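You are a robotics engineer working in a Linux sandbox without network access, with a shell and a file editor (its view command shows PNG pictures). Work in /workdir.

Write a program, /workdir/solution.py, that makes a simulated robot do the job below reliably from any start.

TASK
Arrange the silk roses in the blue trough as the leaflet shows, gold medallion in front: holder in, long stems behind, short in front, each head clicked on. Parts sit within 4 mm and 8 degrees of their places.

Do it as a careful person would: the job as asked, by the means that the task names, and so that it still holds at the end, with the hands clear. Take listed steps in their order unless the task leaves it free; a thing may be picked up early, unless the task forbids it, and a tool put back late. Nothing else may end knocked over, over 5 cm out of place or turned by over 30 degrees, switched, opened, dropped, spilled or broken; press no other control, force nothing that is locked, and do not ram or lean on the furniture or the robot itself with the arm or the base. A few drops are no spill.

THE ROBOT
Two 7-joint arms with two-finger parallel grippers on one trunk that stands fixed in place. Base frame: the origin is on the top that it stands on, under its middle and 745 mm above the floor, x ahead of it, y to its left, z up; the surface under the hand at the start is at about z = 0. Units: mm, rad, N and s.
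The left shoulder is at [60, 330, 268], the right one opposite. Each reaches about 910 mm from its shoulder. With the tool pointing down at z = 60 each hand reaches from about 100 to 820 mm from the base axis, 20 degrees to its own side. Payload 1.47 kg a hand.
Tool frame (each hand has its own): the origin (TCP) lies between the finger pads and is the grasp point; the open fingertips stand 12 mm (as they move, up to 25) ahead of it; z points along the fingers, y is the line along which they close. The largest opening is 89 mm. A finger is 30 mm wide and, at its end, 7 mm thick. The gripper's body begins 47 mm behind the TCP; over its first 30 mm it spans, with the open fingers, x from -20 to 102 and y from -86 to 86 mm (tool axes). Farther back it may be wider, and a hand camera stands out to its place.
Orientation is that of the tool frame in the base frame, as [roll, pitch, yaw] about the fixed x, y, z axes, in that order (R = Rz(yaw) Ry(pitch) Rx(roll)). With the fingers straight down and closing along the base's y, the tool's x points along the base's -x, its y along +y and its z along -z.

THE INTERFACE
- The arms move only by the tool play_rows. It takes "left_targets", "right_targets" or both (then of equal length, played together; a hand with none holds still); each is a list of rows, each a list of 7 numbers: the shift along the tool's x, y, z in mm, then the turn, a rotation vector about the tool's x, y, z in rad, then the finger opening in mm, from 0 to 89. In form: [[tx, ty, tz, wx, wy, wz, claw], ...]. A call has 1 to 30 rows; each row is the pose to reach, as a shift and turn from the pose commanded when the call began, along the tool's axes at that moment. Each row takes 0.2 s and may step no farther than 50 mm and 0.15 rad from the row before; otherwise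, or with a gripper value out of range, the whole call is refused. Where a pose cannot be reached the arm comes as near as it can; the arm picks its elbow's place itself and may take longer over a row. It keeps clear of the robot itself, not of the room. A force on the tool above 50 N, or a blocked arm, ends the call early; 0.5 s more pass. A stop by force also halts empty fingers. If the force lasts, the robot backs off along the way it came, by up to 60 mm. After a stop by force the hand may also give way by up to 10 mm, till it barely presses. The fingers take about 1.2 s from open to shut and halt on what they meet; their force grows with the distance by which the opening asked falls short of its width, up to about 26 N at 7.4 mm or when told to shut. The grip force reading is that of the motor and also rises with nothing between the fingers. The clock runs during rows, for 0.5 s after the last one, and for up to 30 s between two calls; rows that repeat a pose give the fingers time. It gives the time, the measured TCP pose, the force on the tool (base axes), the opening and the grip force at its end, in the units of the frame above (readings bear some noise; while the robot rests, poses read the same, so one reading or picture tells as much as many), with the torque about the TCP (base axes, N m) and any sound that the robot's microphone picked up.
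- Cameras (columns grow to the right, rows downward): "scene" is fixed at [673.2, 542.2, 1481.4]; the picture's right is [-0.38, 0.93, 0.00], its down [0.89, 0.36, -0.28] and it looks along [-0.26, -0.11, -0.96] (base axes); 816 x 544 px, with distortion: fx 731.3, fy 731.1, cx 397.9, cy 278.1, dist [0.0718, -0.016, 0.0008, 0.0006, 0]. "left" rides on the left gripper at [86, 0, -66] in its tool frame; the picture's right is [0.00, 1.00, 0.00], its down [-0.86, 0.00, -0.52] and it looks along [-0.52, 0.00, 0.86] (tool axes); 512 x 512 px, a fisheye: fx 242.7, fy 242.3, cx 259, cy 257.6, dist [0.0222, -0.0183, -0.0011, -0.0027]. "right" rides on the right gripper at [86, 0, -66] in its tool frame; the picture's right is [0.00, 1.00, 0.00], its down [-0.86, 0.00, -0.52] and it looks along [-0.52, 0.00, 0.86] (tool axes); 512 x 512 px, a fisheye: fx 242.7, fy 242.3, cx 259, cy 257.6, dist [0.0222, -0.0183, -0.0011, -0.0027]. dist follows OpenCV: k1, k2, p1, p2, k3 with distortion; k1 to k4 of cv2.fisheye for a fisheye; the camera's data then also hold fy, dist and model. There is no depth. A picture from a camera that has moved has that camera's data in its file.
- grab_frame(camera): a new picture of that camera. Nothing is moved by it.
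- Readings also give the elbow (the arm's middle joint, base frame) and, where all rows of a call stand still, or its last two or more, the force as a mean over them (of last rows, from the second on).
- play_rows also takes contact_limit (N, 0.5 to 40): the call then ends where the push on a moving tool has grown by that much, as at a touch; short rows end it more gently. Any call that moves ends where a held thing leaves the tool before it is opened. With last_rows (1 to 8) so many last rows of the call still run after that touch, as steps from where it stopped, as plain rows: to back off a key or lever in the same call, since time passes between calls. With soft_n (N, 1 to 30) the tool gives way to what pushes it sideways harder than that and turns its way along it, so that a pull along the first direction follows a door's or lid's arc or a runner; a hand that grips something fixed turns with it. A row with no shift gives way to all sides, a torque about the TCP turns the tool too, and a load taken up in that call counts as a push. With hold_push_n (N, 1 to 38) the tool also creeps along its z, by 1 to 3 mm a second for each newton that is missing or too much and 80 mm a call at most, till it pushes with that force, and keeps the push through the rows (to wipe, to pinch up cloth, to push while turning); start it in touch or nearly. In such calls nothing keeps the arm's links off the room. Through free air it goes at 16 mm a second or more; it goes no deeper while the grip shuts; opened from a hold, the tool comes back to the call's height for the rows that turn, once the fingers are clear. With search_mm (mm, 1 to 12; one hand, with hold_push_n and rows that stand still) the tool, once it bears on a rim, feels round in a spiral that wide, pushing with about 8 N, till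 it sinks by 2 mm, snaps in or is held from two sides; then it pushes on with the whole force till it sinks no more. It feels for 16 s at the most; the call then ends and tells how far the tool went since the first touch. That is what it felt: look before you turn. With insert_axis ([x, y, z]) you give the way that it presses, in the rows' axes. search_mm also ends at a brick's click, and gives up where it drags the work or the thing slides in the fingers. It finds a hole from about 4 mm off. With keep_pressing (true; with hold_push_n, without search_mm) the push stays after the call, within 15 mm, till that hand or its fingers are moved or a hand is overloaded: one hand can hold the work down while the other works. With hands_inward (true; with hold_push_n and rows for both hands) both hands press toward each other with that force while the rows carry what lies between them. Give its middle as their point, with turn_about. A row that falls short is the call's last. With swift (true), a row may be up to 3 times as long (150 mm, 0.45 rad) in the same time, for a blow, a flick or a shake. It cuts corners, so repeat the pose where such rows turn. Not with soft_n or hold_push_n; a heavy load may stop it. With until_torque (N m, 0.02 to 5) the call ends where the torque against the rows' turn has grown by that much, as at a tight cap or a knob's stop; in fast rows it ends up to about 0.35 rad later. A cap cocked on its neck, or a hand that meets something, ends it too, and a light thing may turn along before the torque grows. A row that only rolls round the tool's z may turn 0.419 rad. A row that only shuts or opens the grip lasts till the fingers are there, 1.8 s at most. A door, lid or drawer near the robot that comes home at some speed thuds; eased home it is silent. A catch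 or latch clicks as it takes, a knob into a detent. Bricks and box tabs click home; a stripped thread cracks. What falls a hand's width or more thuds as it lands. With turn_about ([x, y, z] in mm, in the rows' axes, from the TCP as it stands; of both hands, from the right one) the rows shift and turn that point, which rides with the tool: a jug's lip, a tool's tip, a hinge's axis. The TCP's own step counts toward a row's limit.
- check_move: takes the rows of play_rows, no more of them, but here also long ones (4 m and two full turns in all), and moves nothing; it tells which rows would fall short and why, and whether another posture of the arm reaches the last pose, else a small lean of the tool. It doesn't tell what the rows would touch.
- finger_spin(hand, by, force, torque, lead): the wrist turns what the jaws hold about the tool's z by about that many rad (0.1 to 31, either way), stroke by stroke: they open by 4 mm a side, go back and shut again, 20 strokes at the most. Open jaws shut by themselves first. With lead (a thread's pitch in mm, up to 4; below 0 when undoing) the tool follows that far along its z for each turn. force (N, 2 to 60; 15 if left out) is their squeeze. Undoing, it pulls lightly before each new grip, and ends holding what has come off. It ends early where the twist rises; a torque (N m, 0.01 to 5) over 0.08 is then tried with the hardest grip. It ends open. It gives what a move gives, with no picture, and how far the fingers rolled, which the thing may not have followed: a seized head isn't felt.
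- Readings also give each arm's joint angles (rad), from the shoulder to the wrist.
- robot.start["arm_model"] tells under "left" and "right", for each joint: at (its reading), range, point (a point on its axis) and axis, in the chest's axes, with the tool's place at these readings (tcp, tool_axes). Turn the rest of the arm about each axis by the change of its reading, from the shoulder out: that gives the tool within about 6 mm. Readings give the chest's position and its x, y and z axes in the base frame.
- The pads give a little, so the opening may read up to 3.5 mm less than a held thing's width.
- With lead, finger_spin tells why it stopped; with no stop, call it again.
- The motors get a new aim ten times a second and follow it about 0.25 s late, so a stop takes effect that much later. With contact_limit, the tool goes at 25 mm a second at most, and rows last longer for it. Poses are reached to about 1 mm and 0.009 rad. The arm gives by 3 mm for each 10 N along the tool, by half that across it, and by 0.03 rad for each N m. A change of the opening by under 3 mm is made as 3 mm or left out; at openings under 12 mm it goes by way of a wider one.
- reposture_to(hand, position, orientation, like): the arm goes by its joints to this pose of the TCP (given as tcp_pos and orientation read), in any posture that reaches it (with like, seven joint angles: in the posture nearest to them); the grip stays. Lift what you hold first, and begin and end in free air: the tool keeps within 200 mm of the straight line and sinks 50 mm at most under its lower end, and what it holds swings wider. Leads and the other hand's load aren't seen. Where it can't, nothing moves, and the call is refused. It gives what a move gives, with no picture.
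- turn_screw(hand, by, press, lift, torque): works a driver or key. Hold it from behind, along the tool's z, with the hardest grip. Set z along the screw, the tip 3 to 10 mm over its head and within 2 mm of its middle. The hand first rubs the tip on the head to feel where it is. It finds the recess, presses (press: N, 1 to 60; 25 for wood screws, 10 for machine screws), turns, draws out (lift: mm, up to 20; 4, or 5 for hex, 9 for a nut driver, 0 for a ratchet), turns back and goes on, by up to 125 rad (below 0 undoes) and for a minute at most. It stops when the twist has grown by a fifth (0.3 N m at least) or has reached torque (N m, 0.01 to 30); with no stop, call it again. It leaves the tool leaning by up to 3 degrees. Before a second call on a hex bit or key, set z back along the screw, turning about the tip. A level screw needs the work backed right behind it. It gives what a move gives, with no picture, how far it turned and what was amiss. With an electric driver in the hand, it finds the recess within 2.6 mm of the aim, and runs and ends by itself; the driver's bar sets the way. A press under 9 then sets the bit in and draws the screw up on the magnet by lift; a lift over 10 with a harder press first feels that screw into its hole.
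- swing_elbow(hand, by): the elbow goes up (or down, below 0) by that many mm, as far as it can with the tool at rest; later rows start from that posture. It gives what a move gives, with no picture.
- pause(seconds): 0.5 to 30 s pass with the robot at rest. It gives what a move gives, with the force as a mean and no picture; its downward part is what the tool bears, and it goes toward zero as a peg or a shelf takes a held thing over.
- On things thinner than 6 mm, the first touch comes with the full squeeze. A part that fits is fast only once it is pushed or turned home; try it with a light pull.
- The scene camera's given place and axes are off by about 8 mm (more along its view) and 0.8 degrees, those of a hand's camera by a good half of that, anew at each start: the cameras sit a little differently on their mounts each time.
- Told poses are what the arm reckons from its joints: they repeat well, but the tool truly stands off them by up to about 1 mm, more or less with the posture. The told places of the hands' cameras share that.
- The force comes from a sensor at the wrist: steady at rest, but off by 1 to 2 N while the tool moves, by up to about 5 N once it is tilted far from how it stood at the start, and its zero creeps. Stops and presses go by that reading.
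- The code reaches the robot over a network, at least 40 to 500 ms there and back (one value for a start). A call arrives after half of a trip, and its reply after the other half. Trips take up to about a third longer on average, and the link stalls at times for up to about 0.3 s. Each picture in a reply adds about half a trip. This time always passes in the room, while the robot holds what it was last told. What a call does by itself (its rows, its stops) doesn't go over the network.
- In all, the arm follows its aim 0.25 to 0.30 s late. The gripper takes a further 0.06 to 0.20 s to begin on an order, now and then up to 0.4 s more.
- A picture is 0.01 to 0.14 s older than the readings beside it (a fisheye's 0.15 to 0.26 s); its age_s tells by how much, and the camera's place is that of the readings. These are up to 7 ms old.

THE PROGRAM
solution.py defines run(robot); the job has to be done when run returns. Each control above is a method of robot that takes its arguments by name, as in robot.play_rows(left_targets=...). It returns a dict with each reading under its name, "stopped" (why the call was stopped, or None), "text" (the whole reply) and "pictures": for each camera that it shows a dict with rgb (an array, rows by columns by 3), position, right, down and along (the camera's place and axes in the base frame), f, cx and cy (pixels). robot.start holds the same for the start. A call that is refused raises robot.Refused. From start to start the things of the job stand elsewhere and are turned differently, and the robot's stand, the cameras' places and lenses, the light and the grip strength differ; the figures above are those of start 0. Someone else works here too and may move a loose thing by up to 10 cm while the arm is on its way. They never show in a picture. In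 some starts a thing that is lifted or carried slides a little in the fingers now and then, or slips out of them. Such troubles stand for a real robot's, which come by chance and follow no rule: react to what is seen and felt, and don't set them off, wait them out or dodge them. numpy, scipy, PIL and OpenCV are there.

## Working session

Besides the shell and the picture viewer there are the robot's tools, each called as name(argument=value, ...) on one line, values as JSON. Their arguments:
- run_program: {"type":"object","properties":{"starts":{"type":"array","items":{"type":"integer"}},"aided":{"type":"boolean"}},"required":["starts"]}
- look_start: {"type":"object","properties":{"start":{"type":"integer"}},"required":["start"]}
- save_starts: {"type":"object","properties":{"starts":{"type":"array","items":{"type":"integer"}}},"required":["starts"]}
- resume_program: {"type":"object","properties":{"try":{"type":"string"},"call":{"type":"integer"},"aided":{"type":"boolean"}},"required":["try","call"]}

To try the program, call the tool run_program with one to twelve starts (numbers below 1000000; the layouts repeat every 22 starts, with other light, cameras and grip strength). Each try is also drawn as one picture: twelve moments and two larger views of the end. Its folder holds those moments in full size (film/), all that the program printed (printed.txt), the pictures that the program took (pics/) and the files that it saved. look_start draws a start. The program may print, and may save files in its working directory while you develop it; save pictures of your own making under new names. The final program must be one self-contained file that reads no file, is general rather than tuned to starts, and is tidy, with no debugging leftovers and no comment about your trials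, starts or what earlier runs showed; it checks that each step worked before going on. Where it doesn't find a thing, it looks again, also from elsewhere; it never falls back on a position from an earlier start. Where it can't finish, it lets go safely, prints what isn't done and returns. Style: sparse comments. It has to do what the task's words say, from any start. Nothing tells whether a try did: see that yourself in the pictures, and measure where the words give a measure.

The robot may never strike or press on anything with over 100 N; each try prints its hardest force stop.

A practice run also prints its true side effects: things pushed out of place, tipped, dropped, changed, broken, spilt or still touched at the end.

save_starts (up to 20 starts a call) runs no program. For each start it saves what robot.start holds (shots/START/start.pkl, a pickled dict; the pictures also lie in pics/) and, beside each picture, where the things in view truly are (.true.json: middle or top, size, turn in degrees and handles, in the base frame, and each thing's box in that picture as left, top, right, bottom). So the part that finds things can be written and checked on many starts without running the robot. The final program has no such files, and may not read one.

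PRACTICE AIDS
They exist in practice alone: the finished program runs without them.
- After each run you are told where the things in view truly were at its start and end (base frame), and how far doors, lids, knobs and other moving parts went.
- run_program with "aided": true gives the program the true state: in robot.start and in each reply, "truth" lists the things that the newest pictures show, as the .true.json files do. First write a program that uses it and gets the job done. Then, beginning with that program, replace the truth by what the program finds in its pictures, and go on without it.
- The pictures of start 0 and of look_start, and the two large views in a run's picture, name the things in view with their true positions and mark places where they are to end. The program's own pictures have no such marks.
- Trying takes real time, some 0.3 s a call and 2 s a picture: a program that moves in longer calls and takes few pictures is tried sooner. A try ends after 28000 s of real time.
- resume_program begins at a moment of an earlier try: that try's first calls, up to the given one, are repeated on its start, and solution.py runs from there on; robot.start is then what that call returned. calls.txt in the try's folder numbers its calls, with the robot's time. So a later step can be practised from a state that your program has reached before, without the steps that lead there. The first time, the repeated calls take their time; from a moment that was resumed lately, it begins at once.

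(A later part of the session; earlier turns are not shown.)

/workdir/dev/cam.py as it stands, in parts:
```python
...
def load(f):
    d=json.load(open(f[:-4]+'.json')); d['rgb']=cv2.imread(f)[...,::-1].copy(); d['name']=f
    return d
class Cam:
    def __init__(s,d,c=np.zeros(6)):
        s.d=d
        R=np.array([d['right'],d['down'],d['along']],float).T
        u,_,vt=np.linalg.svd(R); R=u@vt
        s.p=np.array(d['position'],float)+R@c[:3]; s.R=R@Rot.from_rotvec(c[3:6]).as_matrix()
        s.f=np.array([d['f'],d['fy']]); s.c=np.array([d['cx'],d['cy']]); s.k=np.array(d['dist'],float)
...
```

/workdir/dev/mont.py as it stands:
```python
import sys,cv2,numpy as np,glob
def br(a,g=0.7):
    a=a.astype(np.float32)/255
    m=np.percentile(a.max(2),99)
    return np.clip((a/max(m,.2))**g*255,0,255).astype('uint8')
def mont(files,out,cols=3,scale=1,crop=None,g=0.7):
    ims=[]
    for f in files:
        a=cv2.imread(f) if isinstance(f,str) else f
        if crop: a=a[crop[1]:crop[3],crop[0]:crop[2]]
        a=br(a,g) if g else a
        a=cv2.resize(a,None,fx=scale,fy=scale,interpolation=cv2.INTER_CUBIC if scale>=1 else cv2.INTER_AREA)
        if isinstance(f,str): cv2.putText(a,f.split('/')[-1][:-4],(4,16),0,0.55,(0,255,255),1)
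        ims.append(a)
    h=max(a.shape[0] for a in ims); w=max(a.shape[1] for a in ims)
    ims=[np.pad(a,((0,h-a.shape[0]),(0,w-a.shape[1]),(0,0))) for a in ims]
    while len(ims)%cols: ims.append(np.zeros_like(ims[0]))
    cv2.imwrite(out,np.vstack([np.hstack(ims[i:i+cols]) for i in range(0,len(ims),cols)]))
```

run_program(starts=[10], aided=true)

```text
start 10: the program ran to its end; ended at 151 s after 80 calls; force stops 0; side effects: none; picture: runs/014_start10/film.png
truly, at the start (base frame, mm): blue flower trough middle [257.0, 328.0, 47.0], turned -75.0 degrees; green stem holder middle [421.0, 311.0, 43.0], turned 92.0 degrees; long rose stem middle [262.0, -25.0, 73.0], turned -178.0 degrees; long rose stem middle [260.0, 50.0, 73.0], turned -178.0 degrees; long rose stem middle [257.0, 125.0, 73.0], turned -178.0 degrees; short rose stem middle [392.0, -20.0, 56.0], turned -178.0 degrees; short rose stem middle [390.0, 55.0, 56.0], turned -178.0 degrees; short rose stem middle [387.0, 130.0, 56.0], turned -178.0 degrees; white silk rose middle [372.0, 566.0, 42.0], turned 92.0 degrees; red silk rose middle [255.0, 480.0, 42.0], turned 92.0 degrees; white silk rose middle [249.0, 644.0, 42.0], turned 92.0 degrees; pink silk rose middle [374.0, 484.0, 42.0], turned 92.0 degrees; yellow silk rose middle [369.0, 648.0, 42.0], turned 92.0 degrees; pink silk rose middle [252.0, 562.0, 42.0], turned 92.0 degrees; brown work board middle [321.0, 307.0, 16.0], turned 92.0 degrees
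truly, at the end (base frame, mm): blue flower trough middle [257.0, 328.0, 47.0], turned -75.0 degrees; green stem holder middle [252.0, 328.0, 88.0], turned 105.0 degrees; long rose stem middle [262.0, -25.0, 73.0], turned -178.0 degrees; long rose stem middle [257.0, 53.0, 73.0], turned -158.0 degrees; long rose stem middle [343.0, 363.0, 18.0], turned -167.0 degrees; short rose stem middle [392.0, -20.0, 56.0], turned -178.0 degrees; short rose stem middle [390.0, 55.0, 56.0], turned -178.0 degrees; short rose stem middle [387.0, 130.0, 56.0], turned -178.0 degrees; white silk rose middle [372.0, 566.0, 42.0], turned 92.0 degrees; red silk rose middle [255.0, 480.0, 42.0], turned 92.0 degrees; white silk rose middle [249.0, 644.0, 42.0], turned 92.0 degrees; pink silk rose middle [374.0, 484.0, 42.0], turned 92.0 degrees; yellow silk rose middle [369.0, 648.0, 42.0], turned 92.0 degrees; pink silk rose middle [252.0, 562.0, 42.0], turned 92.0 degrees; brown work board middle [321.0, 307.0, 16.0], turned 92.0 degrees; rose leaflet middle [24.0, 654.0, 133.0], turned 90.0 degrees
 1.351  0.283]
  X 119.9 ['hardest press of base, trunk or arm so far: 81 N', 'stops so far: 1']
  off [262.7 398.2 240. ] [253.  393.6 236.2] [-0.457 -1.204  0.117  2.855  0.103  1.351  0.283]
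  X 122.0 ['the left forearm leant on something, up to 35 N', 'hardest press of base, trunk or arm so far: 81 N', 'stops so far: 2', 'stopped in row 3 (left hand): the arm was blocked (forearm on something outside); the commanded pose is now the measured one']
  X 124.2 ['the left forearm leant on something, up to 45 N', 'hardest press of base, trunk or arm so far: 81 N', 'stops so far: 3', 'stopped in row 3 (left hand): the arm was blocked (forearm on something outside); the commanded pose is now the measured one']
  X 127.9 ['hardest press of base, trunk or arm so far: 81 N', 'stops so far: 3']
  off [260.  50. 170.] [273.6  58.1 138.9] [-0.435 -1.154  1.272  2.525  0.984  1.3    0.82 ]
  X 130.9 ['hardest press of base, trunk or arm so far: 81 N', 'stops so far: 3']
  off [260.  50. 133.] [277.9  61.9 102.3] [-0.463 -1.136  1.386  2.564  1.072  1.206  0.792]
  X 132.9 ['hardest press of base, trunk or arm so far: 81 N', 'stops so far: 3']
  off [260.  50. 133.] [278.4  61.5 103.6] [-0.463 -1.136  1.382  2.564  1.07   1.208  0.792]
MOVED stem_grip 132.9 long rose stem [260.0, 50.0, 73.0] -178.0 -> [258.0, 53.0, 73.0] -158.0 4
  X 134.7 ['hardest press of base, trunk or arm so far: 81 N', 'stops so far: 3', 'stopped in row 3 (left hand): the held thing left the tool; the commanded pose is now the measured one']
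  X 137.5 ['hardest press of base, trunk or arm so far: 81 N', 'stops so far: 3']
  off [258.  53. 308.] [253.8  48.5 293.5] [-0.41  -1.101  0.925  2.234  0.693  1.628  0.902]
SLID stem_up 137.5 long gap 0.0 [ 26.8   2.4 189.9] tilt 4 4 yaw 0 [257.0, 53.0, 73.0]
LOST
  X 140.0 ['hardest press of base, trunk or arm so far: 81 N', 'stops so far: 3']
  off [258.  53. 270.] [258.5  51.7 255.7] [-0.401 -1.134  0.984  2.332  0.752  1.553  0.88 ]
  X 142.7 ['hardest press of base, trunk or arm so far: 81 N', 'stops so far: 3']
  off [380. -20. 270.] [382.9 -16.1 264.6] [-0.853 -0.747  1.37   1.927  0.62   1.363  0.394]
  X 146.8 ['hardest press of base, trunk or arm so far: 81 N', 'stops so far: 3']
  off [380. 240. 270.] [370.7 242.2 284.7] [-0.62  -0.866  0.707  2.421  0.457  1.34  -0.119]
  X 150.1 ['hardest press of base, trunk or arm so far: 81 N', 'stops so far: 3']
  off [380. 500. 270.] [358.8 501.6 304.8] [-0.845 -0.599  0.258  2.377  0.155  1.213 -0.62 ]
```

```bash
cd /workdir; cat runs/014_start10/printed.txt | cut -c1-250; ls runs/014_start10
```

```text
  X 25.2 ['the left upper arm leant on something, up to 81 N', 'hardest press of base, trunk or arm so far: 81 N', 'stops so far: 1', 'stopped in row 12 (left hand): the arm was blocked (upper arm on something outside); the commanded pose is now the 
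  X 28.4 ['hardest press of base, trunk or arm so far: 81 N', 'stops so far: 1']
  off [361. 311. 150.] [370.6 314.1 147.1] [ 0.058 -0.436 -0.014  2.707  0.009  0.873  0.04 ]
  X 32.4 ['hardest press of base, trunk or arm so far: 81 N', 'stops so far: 1']
  off [421. 271. 170.] [430.9 274.7 167.4] [-0.155 -0.248  0.29   2.475  0.106  0.909  1.634]
  X 36.4 ['hardest press of base, trunk or arm so far: 81 N', 'stops so far: 1']
  off [421. 311. 220.] [431.4 315.1 218. ] [ 0.003 -0.314  0.026  2.389  0.026  1.07   0.017]
  X 39.7 ['hardest press of base, trunk or arm so far: 81 N', 'stops so far: 1']
  off [421. 351. 140.] [430.9 353.4 136.9] [ 0.154 -0.192 -0.223  2.522 -0.04   0.815 -1.609]
  X 42.1 ['hardest press of base, trunk or arm so far: 81 N', 'stops so far: 1']
  off [421. 311. 125.] [430.4 313.8 122.3] [ 0.197 -0.162 -0.161  2.546 -0.017  0.763 -1.485]
  X 45.4 ['hardest press of base, trunk or arm so far: 81 N', 'stops so far: 1']
  off [421. 311.  81.] [430.4 312.9  78.4] [ 0.202 -0.049 -0.162  2.585  0.01   0.614 -1.506]
  X 47.5 ['hardest press of base, trunk or arm so far: 81 N', 'stops so far: 1']
  off [421. 311.  81.] [430.3 313.   78.4] [ 0.202 -0.051 -0.162  2.585  0.01   0.613 -1.506]
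MOVED holder_grip 47.5 green stem holder [421.0, 311.0, 43.0] 92.0 -> [430.0, 311.0, 43.0] 92.0 0
  X 50.4 ['hardest press of base, trunk or arm so far: 81 N', 'stops so far: 1']
  off [430. 311. 185.] [439.5 314.5 182.2] [ 0.192 -0.244 -0.152  2.431 -0.028  0.956 -1.477]
  X 54.4 ['hardest press of base, trunk or arm so far: 81 N', 'stops so far: 1']
  off [257. 328. 185.] [266.5 331.4 182.1] [ 0.082 -1.    -0.094  2.909 -0.072  1.234 -1.255]
  X 56.0 ['hardest press of base, trunk or arm so far: 81 N', 'stops so far: 1']
  off [256.5 329.4 165. ] [266.9 332.3 162.7] [ 0.08  -0.981 -0.105  2.958 -0.08   1.166 -1.257]
  X 57.7 ['hardest press of base, trunk or arm so far: 81 N', 'stops so far: 1']
holder z 154.0
  X 60.1 ['hardest press of base, trunk or arm so far: 81 N', 'stops so far: 1']
  off [256.5 329.4 154. ] [266.9 333.  154. ] [ 0.077 -0.969 -0.115  2.978 -0.084  1.134 -1.262]
  X 62.2 ['hardest press of base, trunk or arm so far: 81 N', 'stops so far: 1']
  off [256.5 329.4 274. ] [266.7 334.1 274. ] [ 0.103 -0.995 -0.087  2.644 -0.061  1.494 -1.25 ]
  X 64.0 ['hardest press of base, trunk or arm so far: 81 N', 'stops so far: 1']
  off [256.5 329.4 240. ] [266.3 333.1 239.9] [ 0.101 -1.009 -0.094  2.747 -0.07   1.407 -1.248]
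  X 67.2 ['hardest press of base, trunk or arm so far: 81 N', 'stops so far: 1']
  off [257. 125. 240.] [268.1 130.  242.3] [ 0.243 -0.724  0.417  2.564  0.298  1.269 -0.625]
  X 68.5 ['hardest press of base, trunk or arm so far: 81 N', 'stops so far: 1']
  off [247.9 142.8 188. ] [258.  146.9 190.7] [ 0.255 -0.764  0.44   2.733  0.344  1.143 -0.663]
  X 70.2 ['hardest press of base, trunk or arm so far: 81 N', 'stops so far: 1']
  off [257. 125. 170.] [267. 129. 172.] [ 0.244 -0.656  0.496  2.719  0.356  1.044 -0.632]
  X 73.9 ['hardest press of base, trunk or arm so far: 81 N', 'stops so far: 1']
  off [257. 125. 133.] [267.6 127.7 135.5] [ 0.25  -0.576  0.536  2.784  0.379  0.897 -0.628]
  X 76.2 ['hardest press of base, trunk or arm so far: 81 N', 'stops so far: 1']
  off [257. 125. 133.] [265.8 127.2 135.5] [ 0.253 -0.572  0.529  2.782  0.386  0.904 -0.635]
MOVED stem_grip 76.2 long rose stem [257.0, 125.0, 73.0] -178.0 -> [261.0, 127.0, 73.0] -180.0 5
  X 78.8 ['hardest press of base, trunk or arm so far: 81 N', 'stops so far: 1']
  off [257. 125. 168.] [267.  128.2 170.5] [ 0.257 -0.653  0.49   2.726  0.354  1.031 -0.625]
  X 81.3 ['hardest press of base, trunk or arm so far: 81 N', 'stops so far: 1']
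  off [261. 127. 308.] [272.5 132.5 310.1] [ 0.215 -0.719  0.372  2.372  0.257  1.456 -0.628]
SLID stem_up 81.3 long gap 8.0 [ 0.9 -3.3  0.6] tilt 5 1 yaw -3 [271.0, 133.0, 247.0]
  X 85.6 ['hardest press of base, trunk or arm so far: 81 N', 'stops so far: 1']
  off [269. 400. 308.] [280.  405.  307.3] [-0.522 -0.869  0.119  2.492  0.096  1.524  0.25 ]
SLID stem_over 85.6 long gap 8.0 [-0.8 -4.1  0.8] tilt 5 1 yaw -3 [278.0, 403.0, 244.0]
  X 87.9 ['hardest press of base, trunk or arm so far: 81 N', 'stops so far: 1']
  off [269. 400. 238.] [279.5 404.  236.8] [-0.504 -0.894  0.134  2.705  0.113  1.337  0.25 ]
SLID stem_mid 87.9 long gap 8.0 [-0.4 -3.8  0.3] tilt 5 0 yaw -3 [278.0, 402.0, 174.0]
  X 89.9 ['hardest press of base, trunk or arm so far: 81 N', 'stops so far: 1']
  off [264.2 400.2 212. ] [274.7 403.5 210.4] [-0.499 -0.908  0.136  2.786  0.119  1.269  0.246]
SLID stem_near 89.9 long gap 8.0 [ 6.9 -3.5 -1.1] tilt 5 11 yaw -8 [279.0, 406.0, 149.0]
  X 91.8 ['hardest press of base, trunk or arm so far: 81 N', 'stops so far: 1']
long z 82.5
  X 92.9 ['hardest press of base, trunk or arm so far: 81 N', 'stops so far: 1']
  off [264.2 400.2 204. ] [275.7 403.6 210.3] [-0.497 -0.906  0.136  2.787  0.119  1.264  0.248]
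  X 112.7 ['the left tool went since the first touch: [3.3, 7.3, -48.9]', 'hardest press of base, trunk or arm so far: 81 N', 'stops so far: 1', 'stopped in row 10 (left hand): it sank and bears again, or is held from two sides; the commanded pose is
  X 114.8 ['hardest press of base, trunk or arm so far: 81 N', 'stops so far: 1']
long z2 11.6 [ 18.7  14.7 139.6]
  X 116.5 ['hardest press of base, trunk or arm so far: 81 N', 'stops so far: 1']
  off [279.  411.1 139.6] [283.  413.2 141.2] [-0.466 -0.948  0.152  3.046  0.14   0.901  0.258]
  X 118.2 ['hardest press of base, trunk or arm so far: 81 N', 'stops so far: 1']
  off [262.7 398.2 240. ] [252.7 393.5 236. ] [-0.457 -1.208  0.117  2.859  0.103  1.351  0.283]
  X 119.9 ['hardest press of base, trunk or arm so far: 81 N', 'stops so far: 1']
  off [262.7 398.2 240. ] [253.  393.6 236.2] [-0.457 -1.204  0.117  2.855  0.103  1.351  0.283]
  X 122.0 ['the left forearm leant on something, up to 35 N', 'hardest press of base, trunk or arm so far: 81 N', 'stops so far: 2', 'stopped in row 3 (left hand): the arm was blocked (forearm on something outside); the commanded pose is now the meas
  X 124.2 ['the left forearm leant on something, up to 45 N', 'hardest press of base, trunk or arm so far: 81 N', 'stops so far: 3', 'stopped in row 3 (left hand): the arm was blocked (forearm on something outside); the commanded pose is now the meas
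  X 127.9 ['hardest press of base, trunk or arm so far: 81 N', 'stops so far: 3']
  off [260.  50. 170.] [273.6  58.1 138.9] [-0.435 -1.154  1.272  2.525  0.984  1.3    0.82 ]
  X 130.9 ['hardest press of base, trunk or arm so far: 81 N', 'stops so far: 3']
  off [260.  50. 133.] [277.9  61.9 102.3] [-0.463 -1.136  1.386  2.564  1.072  1.206  0.792]
  X 132.9 ['hardest press of base, trunk or arm so far: 81 N', 'stops so far: 3']
  off [260.  50. 133.] [278.4  61.5 103.6] [-0.463 -1.136  1.382  2.564  1.07   1.208  0.792]
MOVED stem_grip 132.9 long rose stem [260.0, 50.0, 73.0] -178.0 -> [258.0, 53.0, 73.0] -158.0 4
  X 134.7 ['hardest press of base, trunk or arm so far: 81 N', 'stops so far: 3', 'stopped in row 3 (left hand): the held thing left the tool; the commanded pose is now the measured one']
  X 137.5 ['hardest press of base, trunk or arm so far: 81 N', 'stops so far: 3']
  off [258.  53. 308.] [253.8  48.5 293.5] [-0.41  -1.101  0.925  2.234  0.693  1.628  0.902]
SLID stem_up 137.5 long gap 0.0 [ 26.8   2.4 189.9] tilt 4 4 yaw 0 [257.0, 53.0, 73.0]
LOST
  X 140.0 ['hardest press of base, trunk or arm so far: 81 N', 'stops so far: 3']
  off [258.  53. 270.] [258.5  51.7 255.7] [-0.401 -1.134  0.984  2.332  0.752  1.553  0.88 ]
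  X 142.7 ['hardest press of base, trunk or arm so far: 81 N', 'stops so far: 3']
  off [380. -20. 270.] [382.9 -16.1 264.6] [-0.853 -0.747  1.37   1.927  0.62   1.363  0.394]
  X 146.8 ['hardest press of base, trunk or arm so far: 81 N', 'stops so far: 3']
  off [380. 240. 270.] [370.7 242.2 284.7] [-0.62  -0.866  0.707  2.421  0.457  1.34  -0.119]
  X 150.1 ['hardest press of base, trunk or arm so far: 81 N', 'stops so far: 3']
  off [380. 500. 270.] [358.8 501.6 304.8] [-0.845 -0.599  0.258  2.377  0.155  1.213 -0.62 ]
calls.txt
film
film.png
log.json
pics
printed.txt
solution.py
```

```bash
cd /workdir; python3 -c "
import json
for e in json.load(open('runs/014_start10/log.json')):
    if e['tag'] in ('survey','trough','holder_over','holder_done','stem_done','stem_over'): print(e['tag'],e['p'],e['q'],e['el'])
"; python3 -c "
import sys; sys.path.insert(0,'dev')
from mont import *
f=sorted(glob.glob('runs/014_start10/film/*'))
print(f)
mont([f[2],f[9]],'v/a.png',2,0.9)
"
```

```text
survey [369.8, 560.3, 270.2] [-0.223, -0.332, -0.367, 2.231, -0.122, 1.222, -0.532] [8.2, 338.1, 561.1]
survey [369.6, 379.8, 269.8] [-0.096, -0.567, -0.052, 2.436, -0.03, 1.271, -0.129] [-53.2, 322.1, 542.9]
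survey [369.4, 199.3, 269.6] [0.068, -0.506, 0.276, 2.375, 0.138, 1.257, 0.271] [-38.9, 322.1, 548.9]
survey [370.7, 20.6, 268.9] [0.155, -0.157, 0.592, 2.063, 0.093, 1.208, 0.709] [52.9, 301.9, 564.1]
trough [248.8, 290.1, 207.8] [0.122, -1.082, 0.056, 2.866, 0.065, 1.36, 0.136] [-173.0, 356.0, 452.1]
holder_over [266.5, 331.4, 182.1] [0.082, -1.0, -0.094, 2.909, -0.072, 1.234, -1.255] [-157.0, 353.1, 470.0]
holder_done [266.7, 334.1, 274.0] [0.103, -0.995, -0.087, 2.644, -0.061, 1.494, -1.25] [-156.2, 356.8, 471.9]
stem_over [280.0, 405.0, 307.3] [-0.522, -0.869, 0.119, 2.492, 0.096, 1.524, 0.25] [-101.9, 230.1, 497.2]
stem_done [252.7, 393.5, 236.0] [-0.457, -1.208, 0.117, 2.859, 0.103, 1.351, 0.283] [-167.1, 212.1, 421.0]
['runs/014_start10/film/00_0s.png', 'runs/014_start10/film/01_12s.png', 'runs/014_start10/film/02_25s.png', 'runs/014_start10/film/03_40s.png', 'runs/014_start10/film/04_50s.png', 'runs/014_start10/film/05_62s.png', 'runs/014_start10/film/06_74s.png', 'runs/014_start10/film/07_88s.png', 'runs/014_start10/film/08_113s.png', 'runs/014_start10/film/09_128s.png', 'runs/014_start10/film/10_143s.png', 'runs/014_start10/film/11_151s.png']
```

View /workdir/v/a.png

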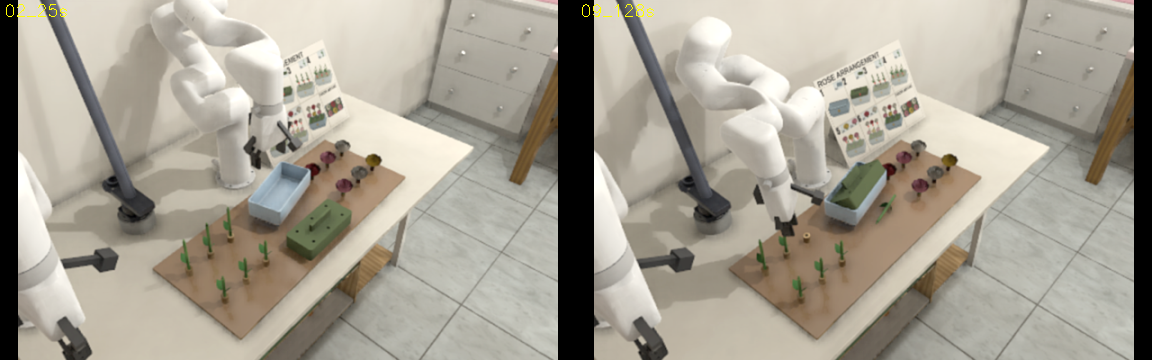

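```bash
cd /workdir; cat > dev/t3.py <<'EOF'
import sys; sys.path.insert(0,'dev')
from cam import *; from mont import *
out=[]
for i in range(20):
    d=load(f'shots/{i}/pics/000_scene.png')
    R=np.array([d['right'],d['down'],d['along']]); K=np.array([[d['f'],0,d['cx']],[0,d['fy'],d['cy']],[0,0,1]])
    ys=np.arange(-600,1100,4.5); xs=np.arange(-400,680,4.5)
    P=np.stack(np.broadcast_arrays(xs[:,None],ys[None,:],0.),-1)
    X=(P-d['position'])@R.T
    m=cv2.projectPoints(X.reshape(-1,3),np.zeros(3),np.zeros(3),K,np.array(d['dist'],float))[0].reshape(len(xs),len(ys),2).astype('float32')
    im=br(cv2.remap(d['rgb'][...,::-1].copy(),m[...,0],m[...,1],1))
    for x in (-300,-200,-100): 
        for y in range(0,im.shape[1],12): im[int((x+400)/4.5),y:y+2]=(0,0,255)
    cv2.putText(im,str(i),(4,230),0,.6,(0,0,255),2)
    out.append(im)
mont(out,'v/a.png',4,1,g=0)
EOF
python3 dev/t3.py
```

```text
(no output)
```

View /workdir/v/a.png

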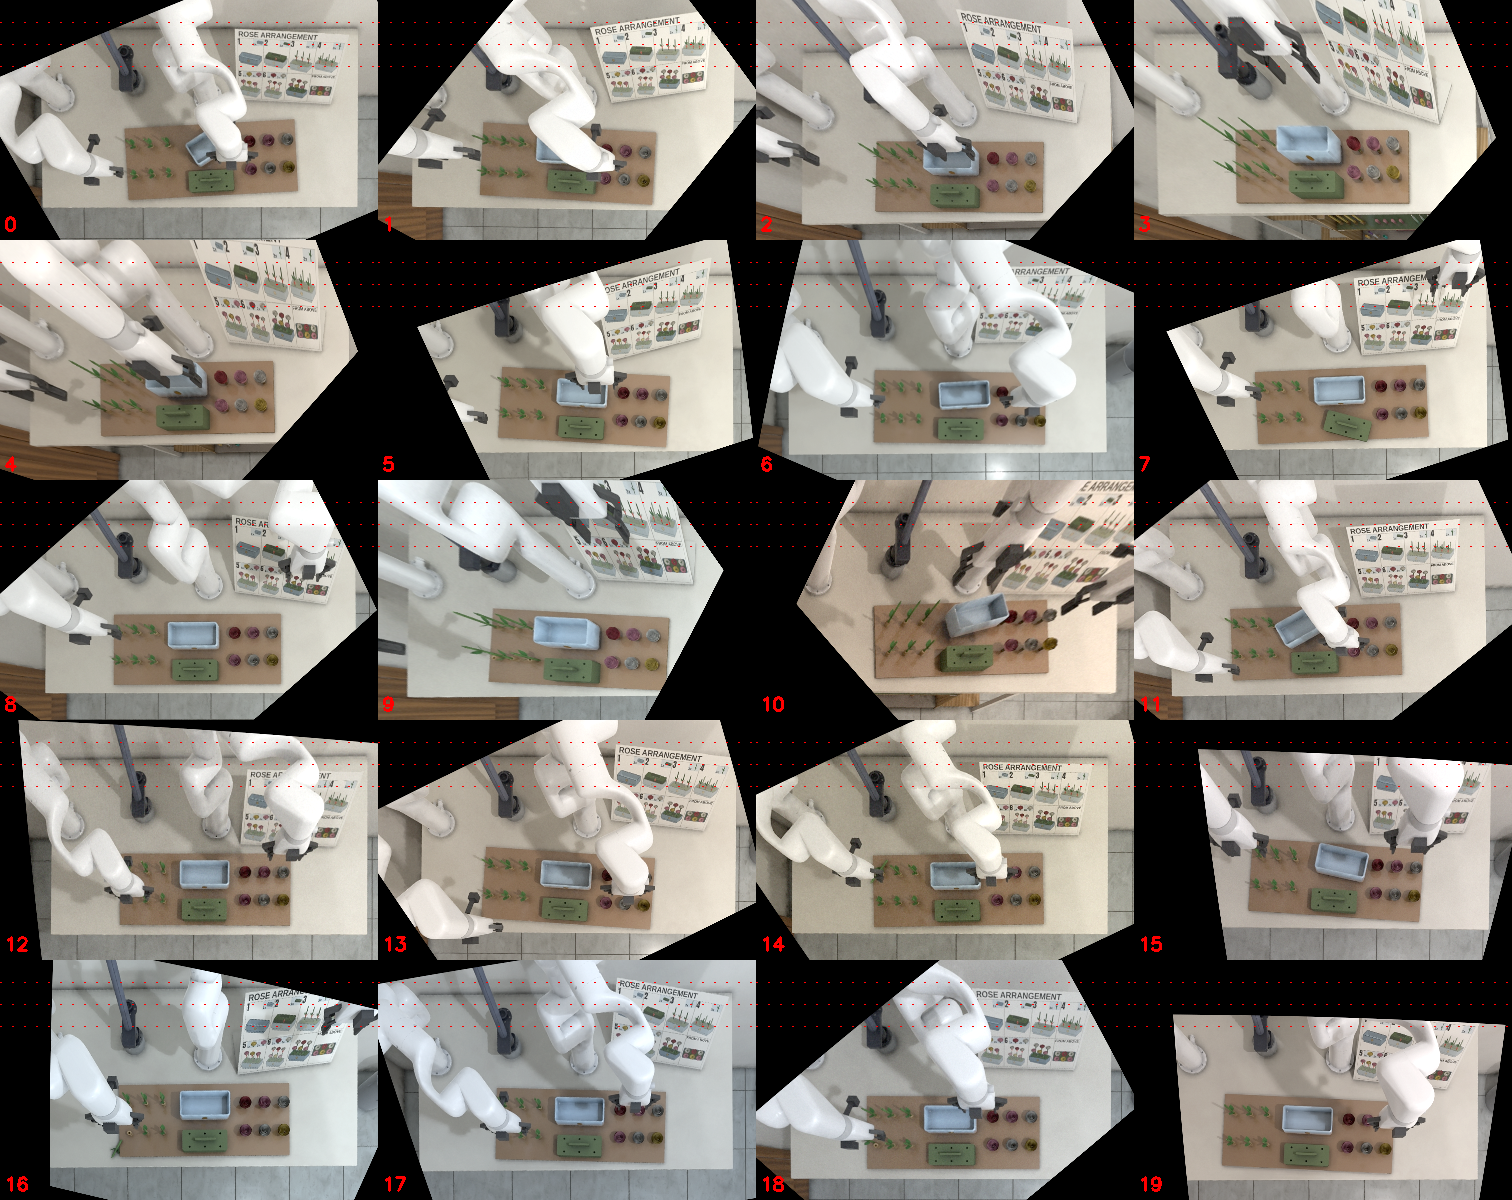

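```bash
cd /workdir; ls; ls dev runs; cat dev/aid.py
```

```text
dev
pics
runs
shots
solution.py
start0
v
dev:
aid.py
c3.npy
cam.py
e1.py
e2.py
e3.py
e4.py
e5.py
e6.py
e7.py
mont.py
t1.py
t2.py
t3.py
xlib.py

runs:
002_start3
003_start3
004_start3
005_start3
006_start3
007_start3
008_start3
009_start3
010_start3
011_start3
012_start3
013_start0
013_start1
013_start10
013_start9
014_start10
import math, json
import numpy as np
from scipy.spatial.transform import Rotation as Rot
Z = np.array([0, 0, 1.]); hp = math.pi / 2
def wrap(a, period=2 * math.pi): return (a + period / 2) % period - period / 2
def down(yaw):
    c, s = math.cos(yaw), math.sin(yaw)
    return np.array([[c, s, 0], [s, -c, 0], [0, 0, -1.0]])
def dirv(a): return np.array([math.cos(a), math.sin(a), 0])
LOG = []; TR = {}
class Lost(Exception): pass
class Arm:
    def __init__(s, robot, side):
        s.r, s.side = robot, side
        s.take(robot.start); s.cp = s.p.copy(); s.claw = 89
        s.yaw = math.pi + wrap(math.atan2(s.R[1, 0], s.R[0, 0]) - math.pi)
    def take(s, rep):
        s.rep = rep
        s.p = np.array(rep[s.side + '_tcp_pos'], float)
        s.R = Rot.from_euler('xyz', rep[s.side + '_orientation']).as_matrix()
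        s.gap = rep[s.side + '_finger_gap']; s.F = np.array(rep[s.side + '_ft_force'], float)
        s.q = np.array(rep[s.side + '_joint angles'], float)
        x = [l[:220] for l in rep['text'].split('\n') if not l.startswith(('right_', 'left_', 'chest', 'time', 'left joints', 'right joints')) and 'changed by as much' not in l and 'snap' not in l and 'picture' not in l]
        if x: print('  X', rep['time_s'], x)
    def go(s, p=None, yaw=None, claw=None, step=30, hold=0, **kw):
        p = s.cp if p is None else np.array(p, float); yaw = s.yaw if yaw is None else yaw
        claw = s.claw if claw is None else claw
        d = down(s.yaw).T @ (p - s.cp); w = s.yaw - yaw
        n = min(28, max(1, math.ceil(np.linalg.norm(d) / step), math.ceil(abs(w) / .14)))
        rows = [[float(x) for x in list(d * k / n) + [0, 0, w * k / n, claw]] for k in range(1, n + 1)]
        rep = s.r.play_rows(**{s.side + '_targets': rows + [rows[-1]] * hold}, **kw)
        s.take(rep); s.claw = claw
        if rep['stopped']:
            e = p - s.cp; t = np.clip((s.p - s.cp) @ e / (e @ e + 1e-9), 0, 1)
            s.cp = s.cp + t * e; s.yaw += t * (yaw - s.yaw)
        else:
            s.cp, s.yaw = p.copy(), yaw
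            if np.linalg.norm(s.p - p) > 3: print('  off', p.round(1), s.p, s.q)
        return rep
    def look(s, tag):
        s.T = s.r.grab_frame(camera=s.side)['truth']; rep = s.rep
        LOG.append(dict(tag=tag, truth=s.T, p=list(s.p), cp=list(s.cp), yaw=s.yaw, gap=s.gap, t=rep['time_s'], q=list(s.q), el=rep[s.side + '_elbow']))
        json.dump(LOG, open('log.json', 'w'))
        return s.T
def near(T, name, p, d=1e9):
    c = [t for t in T if name in t['name'] and np.linalg.norm(np.array(t['centre'][:len(p)]) - p) < d]
    return min(c, key=lambda t: np.linalg.norm(np.array(t['centre'][:len(p)]) - p)) if c else None
def xy(t): return np.array(t['centre'][:2] + [0.])
def inhand(L, t):
    return down(L.yaw).T @ (np.array(t['centre']) - L.p), t['tilt'], wrap(math.radians(t['yaw']) - L.yaw) * 57.3
def track(L, t, tag):
    n = near(L.look(tag), t['name'], np.array(t['centre'][:2]))
    if np.linalg.norm(xy(n) - xy(t)) > 3: print('MOVED', tag, L.rep['time_s'], t['name'], t['centre'], t['yaw'], '->', n['centre'], n['yaw'], n['tilt'])
    return n
def held(L, name, ref, tag):
    T = L.look(tag); t = near(T, name, L.p + down(L.yaw) @ ref[0])
    if t is None: print('GONE', tag, L.gap); raise Lost
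    h = inhand(L, t)
    if np.linalg.norm(h[0] - ref[0]) > 2.2 or abs(h[1] - ref[1]) > 2 or abs(h[2] - ref[2]) > 3:
        print('SLID', tag, L.rep['time_s'], name, 'gap', L.gap, (h[0] - ref[0]).round(1), 'tilt', ref[1], h[1], 'yaw', round(h[2] - ref[2]), t['centre'])
    if L.gap < 3: raise Lost
    return h
def run(robot):
    try: job(robot)
    except Lost:
        L = ARM[0]; print('LOST'); p = L.cp.copy(); L.go([p[0], p[1], 270], claw=89)
        for y in (-20, 240, 500): L.go([380, y, 270], 0); T = L.look('after')
ARM = []
def job(robot):
    L = Arm(robot, 'left'); R = Arm(robot, 'right'); ARM.append(L)
    if R.p[1] > -250:
        R.go([R.p[0], R.p[1], max(R.p[2], 330)]); R.go([480, -380, 380], hp, step=40)
    L.go([L.p[0], L.p[1], max(L.p[2], 330)])
    L.go([400, 520, 330], hp, step=40)
    A = []
    for y in (560, 380, 200, 20):
        L.go([370, y, 270], 0, step=40); A += [t for t in L.look('survey') if t not in A]
    H = near(A, 'holder', [0, 0]); T = near(A, 'trough', [0, 0])
    L.go(xy(T) + 200 * Z - 40 * dirv(0), 0); T = track(L, T, 'trough')
    for a, z, o in ((0, 150, 60), (hp, 170, 40), (-hp, 140, 40)):
        if a < 0: L.go(xy(H) + 220 * Z, 0)
        L.go(xy(H) + z * Z - o * dirv(a), a); H = track(L, H, 'calib')
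    for _ in range(3):
        a = -hp + wrap(math.radians(H['yaw']) + hp, math.pi)
        L.go(xy(H) + 125 * Z, a, 40); n = track(L, H, 'holder_pre')
        if np.linalg.norm(xy(n) - xy(H)) < 3: break
        H = n
    L.go(xy(H) + 81 * Z, step=8, contact_limit=5); L.go(claw=0, hold=1)
    H = track(L, H, 'holder_grip'); ref = inhand(L, H)
    L.go(xy(H) + 185 * Z, step=15); h = held(L, 'holder', ref, 'holder_up'); T = near(L.T, 'trough', [0, 0]) or T
    b = -hp + wrap(math.radians(T['yaw']) + hp, math.pi)
    L.go(xy(T) + 185 * Z, b, step=15); h = held(L, 'holder', ref, 'holder_over'); T = near(L.T, 'trough', [0, 0]) or T
    b = -hp + wrap(math.radians(T['yaw']) + hp, math.pi)
    o = down(b) @ h[0]; o[2] = 0
    L.go(xy(T) - o + 165 * Z, b); L.go(xy(T) - o + 95 * Z, step=5, contact_limit=6); print('holder z', L.p[2]); held(L, 'holder', ref, 'holder_in')
    L.go(claw=40, hold=1); L.go(L.cp + 120 * Z); L.look('holder_done')
    def hole(T_, i, back):
        t = near(T_, 'trough', [0, 0]); h = near(T_, 'holder', [0, 0])
        y = math.radians(t['yaw']); y += wrap(math.radians(h['yaw']) - y, math.pi)
        return xy(h) + 66 * i * dirv(y) + (28 if back else -28) * dirv(y + hp), y
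    HT = L.T
    for kind, back, ln in (('long', 1, 128), ('short', 0, 93)):
        for i, S in zip((-1, 0, 1), sorted([t for t in A if kind in t['name']], key=lambda t: -t['centre'][1])):
            for _ in range(3):
                a = -hp + wrap(math.radians(S['yaw']) + hp + hp, math.pi) + .44
                L.go([L.cp[0], L.cp[1], 240]); L.go(xy(S) + 240 * Z, a, 30)
                L.go(xy(S) + (ln + 60) * Z - 20 * dirv(a)); S = track(L, S, 'stem_view')
                L.go(xy(S) + (ln + 42) * Z); n = track(L, S, 'stem_pre')
                if np.linalg.norm(xy(n) - xy(S)) < 3: break
                S = n
            L.go(xy(S) + (ln + 5) * Z, step=8, contact_limit=4); L.go(claw=0, hold=1)
            S = track(L, S, 'stem_grip'); ref = inhand(L, S)
            L.go(L.cp + 35 * Z, step=8); L.go(xy(S) + (ln + 180) * Z, step=20); h = held(L, kind, ref, 'stem_up')
            B, y = hole(HT, i, back); b = wrap(y + hp, math.pi) + .44
            L.go(B + (ln + 180) * Z, b, step=20); h = held(L, kind, ref, 'stem_over'); HT = L.T
            B2, y = hole(HT, i, back); b = wrap(y + hp, math.pi) + .44
            if np.linalg.norm(B2 - B) > 3: print('MOVED trough', B, B2); L.go(B2 + (ln + 180) * Z, b)
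            B = B2
            L.go(B + (ln + 110) * Z, b, step=20); h = held(L, kind, ref, 'stem_mid'); HT = L.T; B, y = hole(HT, i, back)
            o = down(b) @ h[0]; o[2] = 0
            if np.linalg.norm(o) < 2: o *= 0
            L.go(B - o + (ln + 84) * Z, step=10); h = held(L, kind, ref, 'stem_near')
            L.go(B - o + (ln + 25) * Z, step=5, contact_limit=4); print(kind, 'z', round(L.p[2] - ln, 1))
            if L.p[2] - ln > 50:
                L.go(B - o + (ln + 76) * Z)
                rep = L.r.play_rows(left_targets=[[0, 0, 0, 0, 0, 0, 0]] * 10, hold_push_n=6, search_mm=5); L.take(rep); L.cp = L.p.copy()
                L.go(L.cp - 40 * Z, step=5, contact_limit=4); print(kind, 'z2', round(L.p[2] - ln, 1), (L.p - B).round(1))
            L.go(claw=30, hold=1); L.go(B + 240 * Z); HT = L.look('stem_done')
    used = []
    for col, i, back in (('pink', -1, 0), ('yellow', 0, 0), ('pink', 1, 0), ('white', -1, 1), ('red', 0, 1), ('white', 1, 1)):
        K = min([t for t in A if col in t['name'] and t not in used], key=lambda t: t['centre'][1]); used.append(K)
        for _ in range(3):
            L.go([L.cp[0], L.cp[1], 260]); L.go(xy(K) + 260 * Z, hp, 70)
            L.go(xy(K) + 110 * Z); n = track(L, K, 'head_pre')
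            if np.linalg.norm(xy(n) - xy(K)) < 3: break
            K = n
        L.go(xy(K) + 57 * Z, step=8, contact_limit=4); L.go(claw=0, hold=1)
        K = track(L, K, 'head_grip'); ref = inhand(L, K)
        L.go(L.cp + 20 * Z, step=5); L.go(xy(K) + 260 * Z, step=20); h = held(L, col, ref, 'head_up')
        B, y = hole(HT, i, back); b = hp + wrap(y - hp, math.pi); top = 172 if back else 137
        L.go(B + 260 * Z, b, step=20); h = held(L, col, ref, 'head_over'); HT = L.T
        B2, y = hole(HT, i, back)
        if np.linalg.norm(B2 - B) > 3: print('MOVED trough', B, B2); b = hp + wrap(y - hp, math.pi); L.go(B2 + 260 * Z, b)
        B = B2
        L.go(B + (top + 75) * Z, step=20); h = held(L, col, ref, 'head_mid')
        S = near(L.T, 'stem', list(B[:2]) + [top - 55]); B = xy(S); print('  stem', S['centre'], S['tilt'], (B - B2).round(1))
        o = down(b) @ h[0]; o[2] = 0
        if np.linalg.norm(o) < 2: o *= 0
        L.go(B - o + (top + 42) * Z, step=10); L.go(B - o + (top + 15) * Z, step=3, contact_limit=3); z = L.p[2] - top
        if z > 33:
            rep = L.r.play_rows(left_targets=[[0, 0, 0, 0, 0, 0, 0]] * 10, hold_push_n=6, search_mm=4); L.take(rep); L.cp = L.p.copy()
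            L.go(L.cp + 2 * Z); L.go(L.cp - 15 * Z, step=3, contact_limit=3); print('  z2', L.p[2] - top, (L.p - B).round(1))
        r = B - [60, 330, 0]; r /= np.linalg.norm(r); p0 = L.cp.copy()
        rep = L.go(p0 - 9 * (Z + .6 * r), step=2, contact_limit=17); print(col, 'z', round(z, 1), 'snap' in rep['text'], (L.p - p0).round(1), L.F)
        L.go([p0[0], p0[1], L.p[2] + .5]); L.go(claw=64, hold=1); L.go(B + 270 * Z); HT = L.look('head_done')
    for y in (330, 200): L.go([370, y, 300], 0); L.look('end')
```

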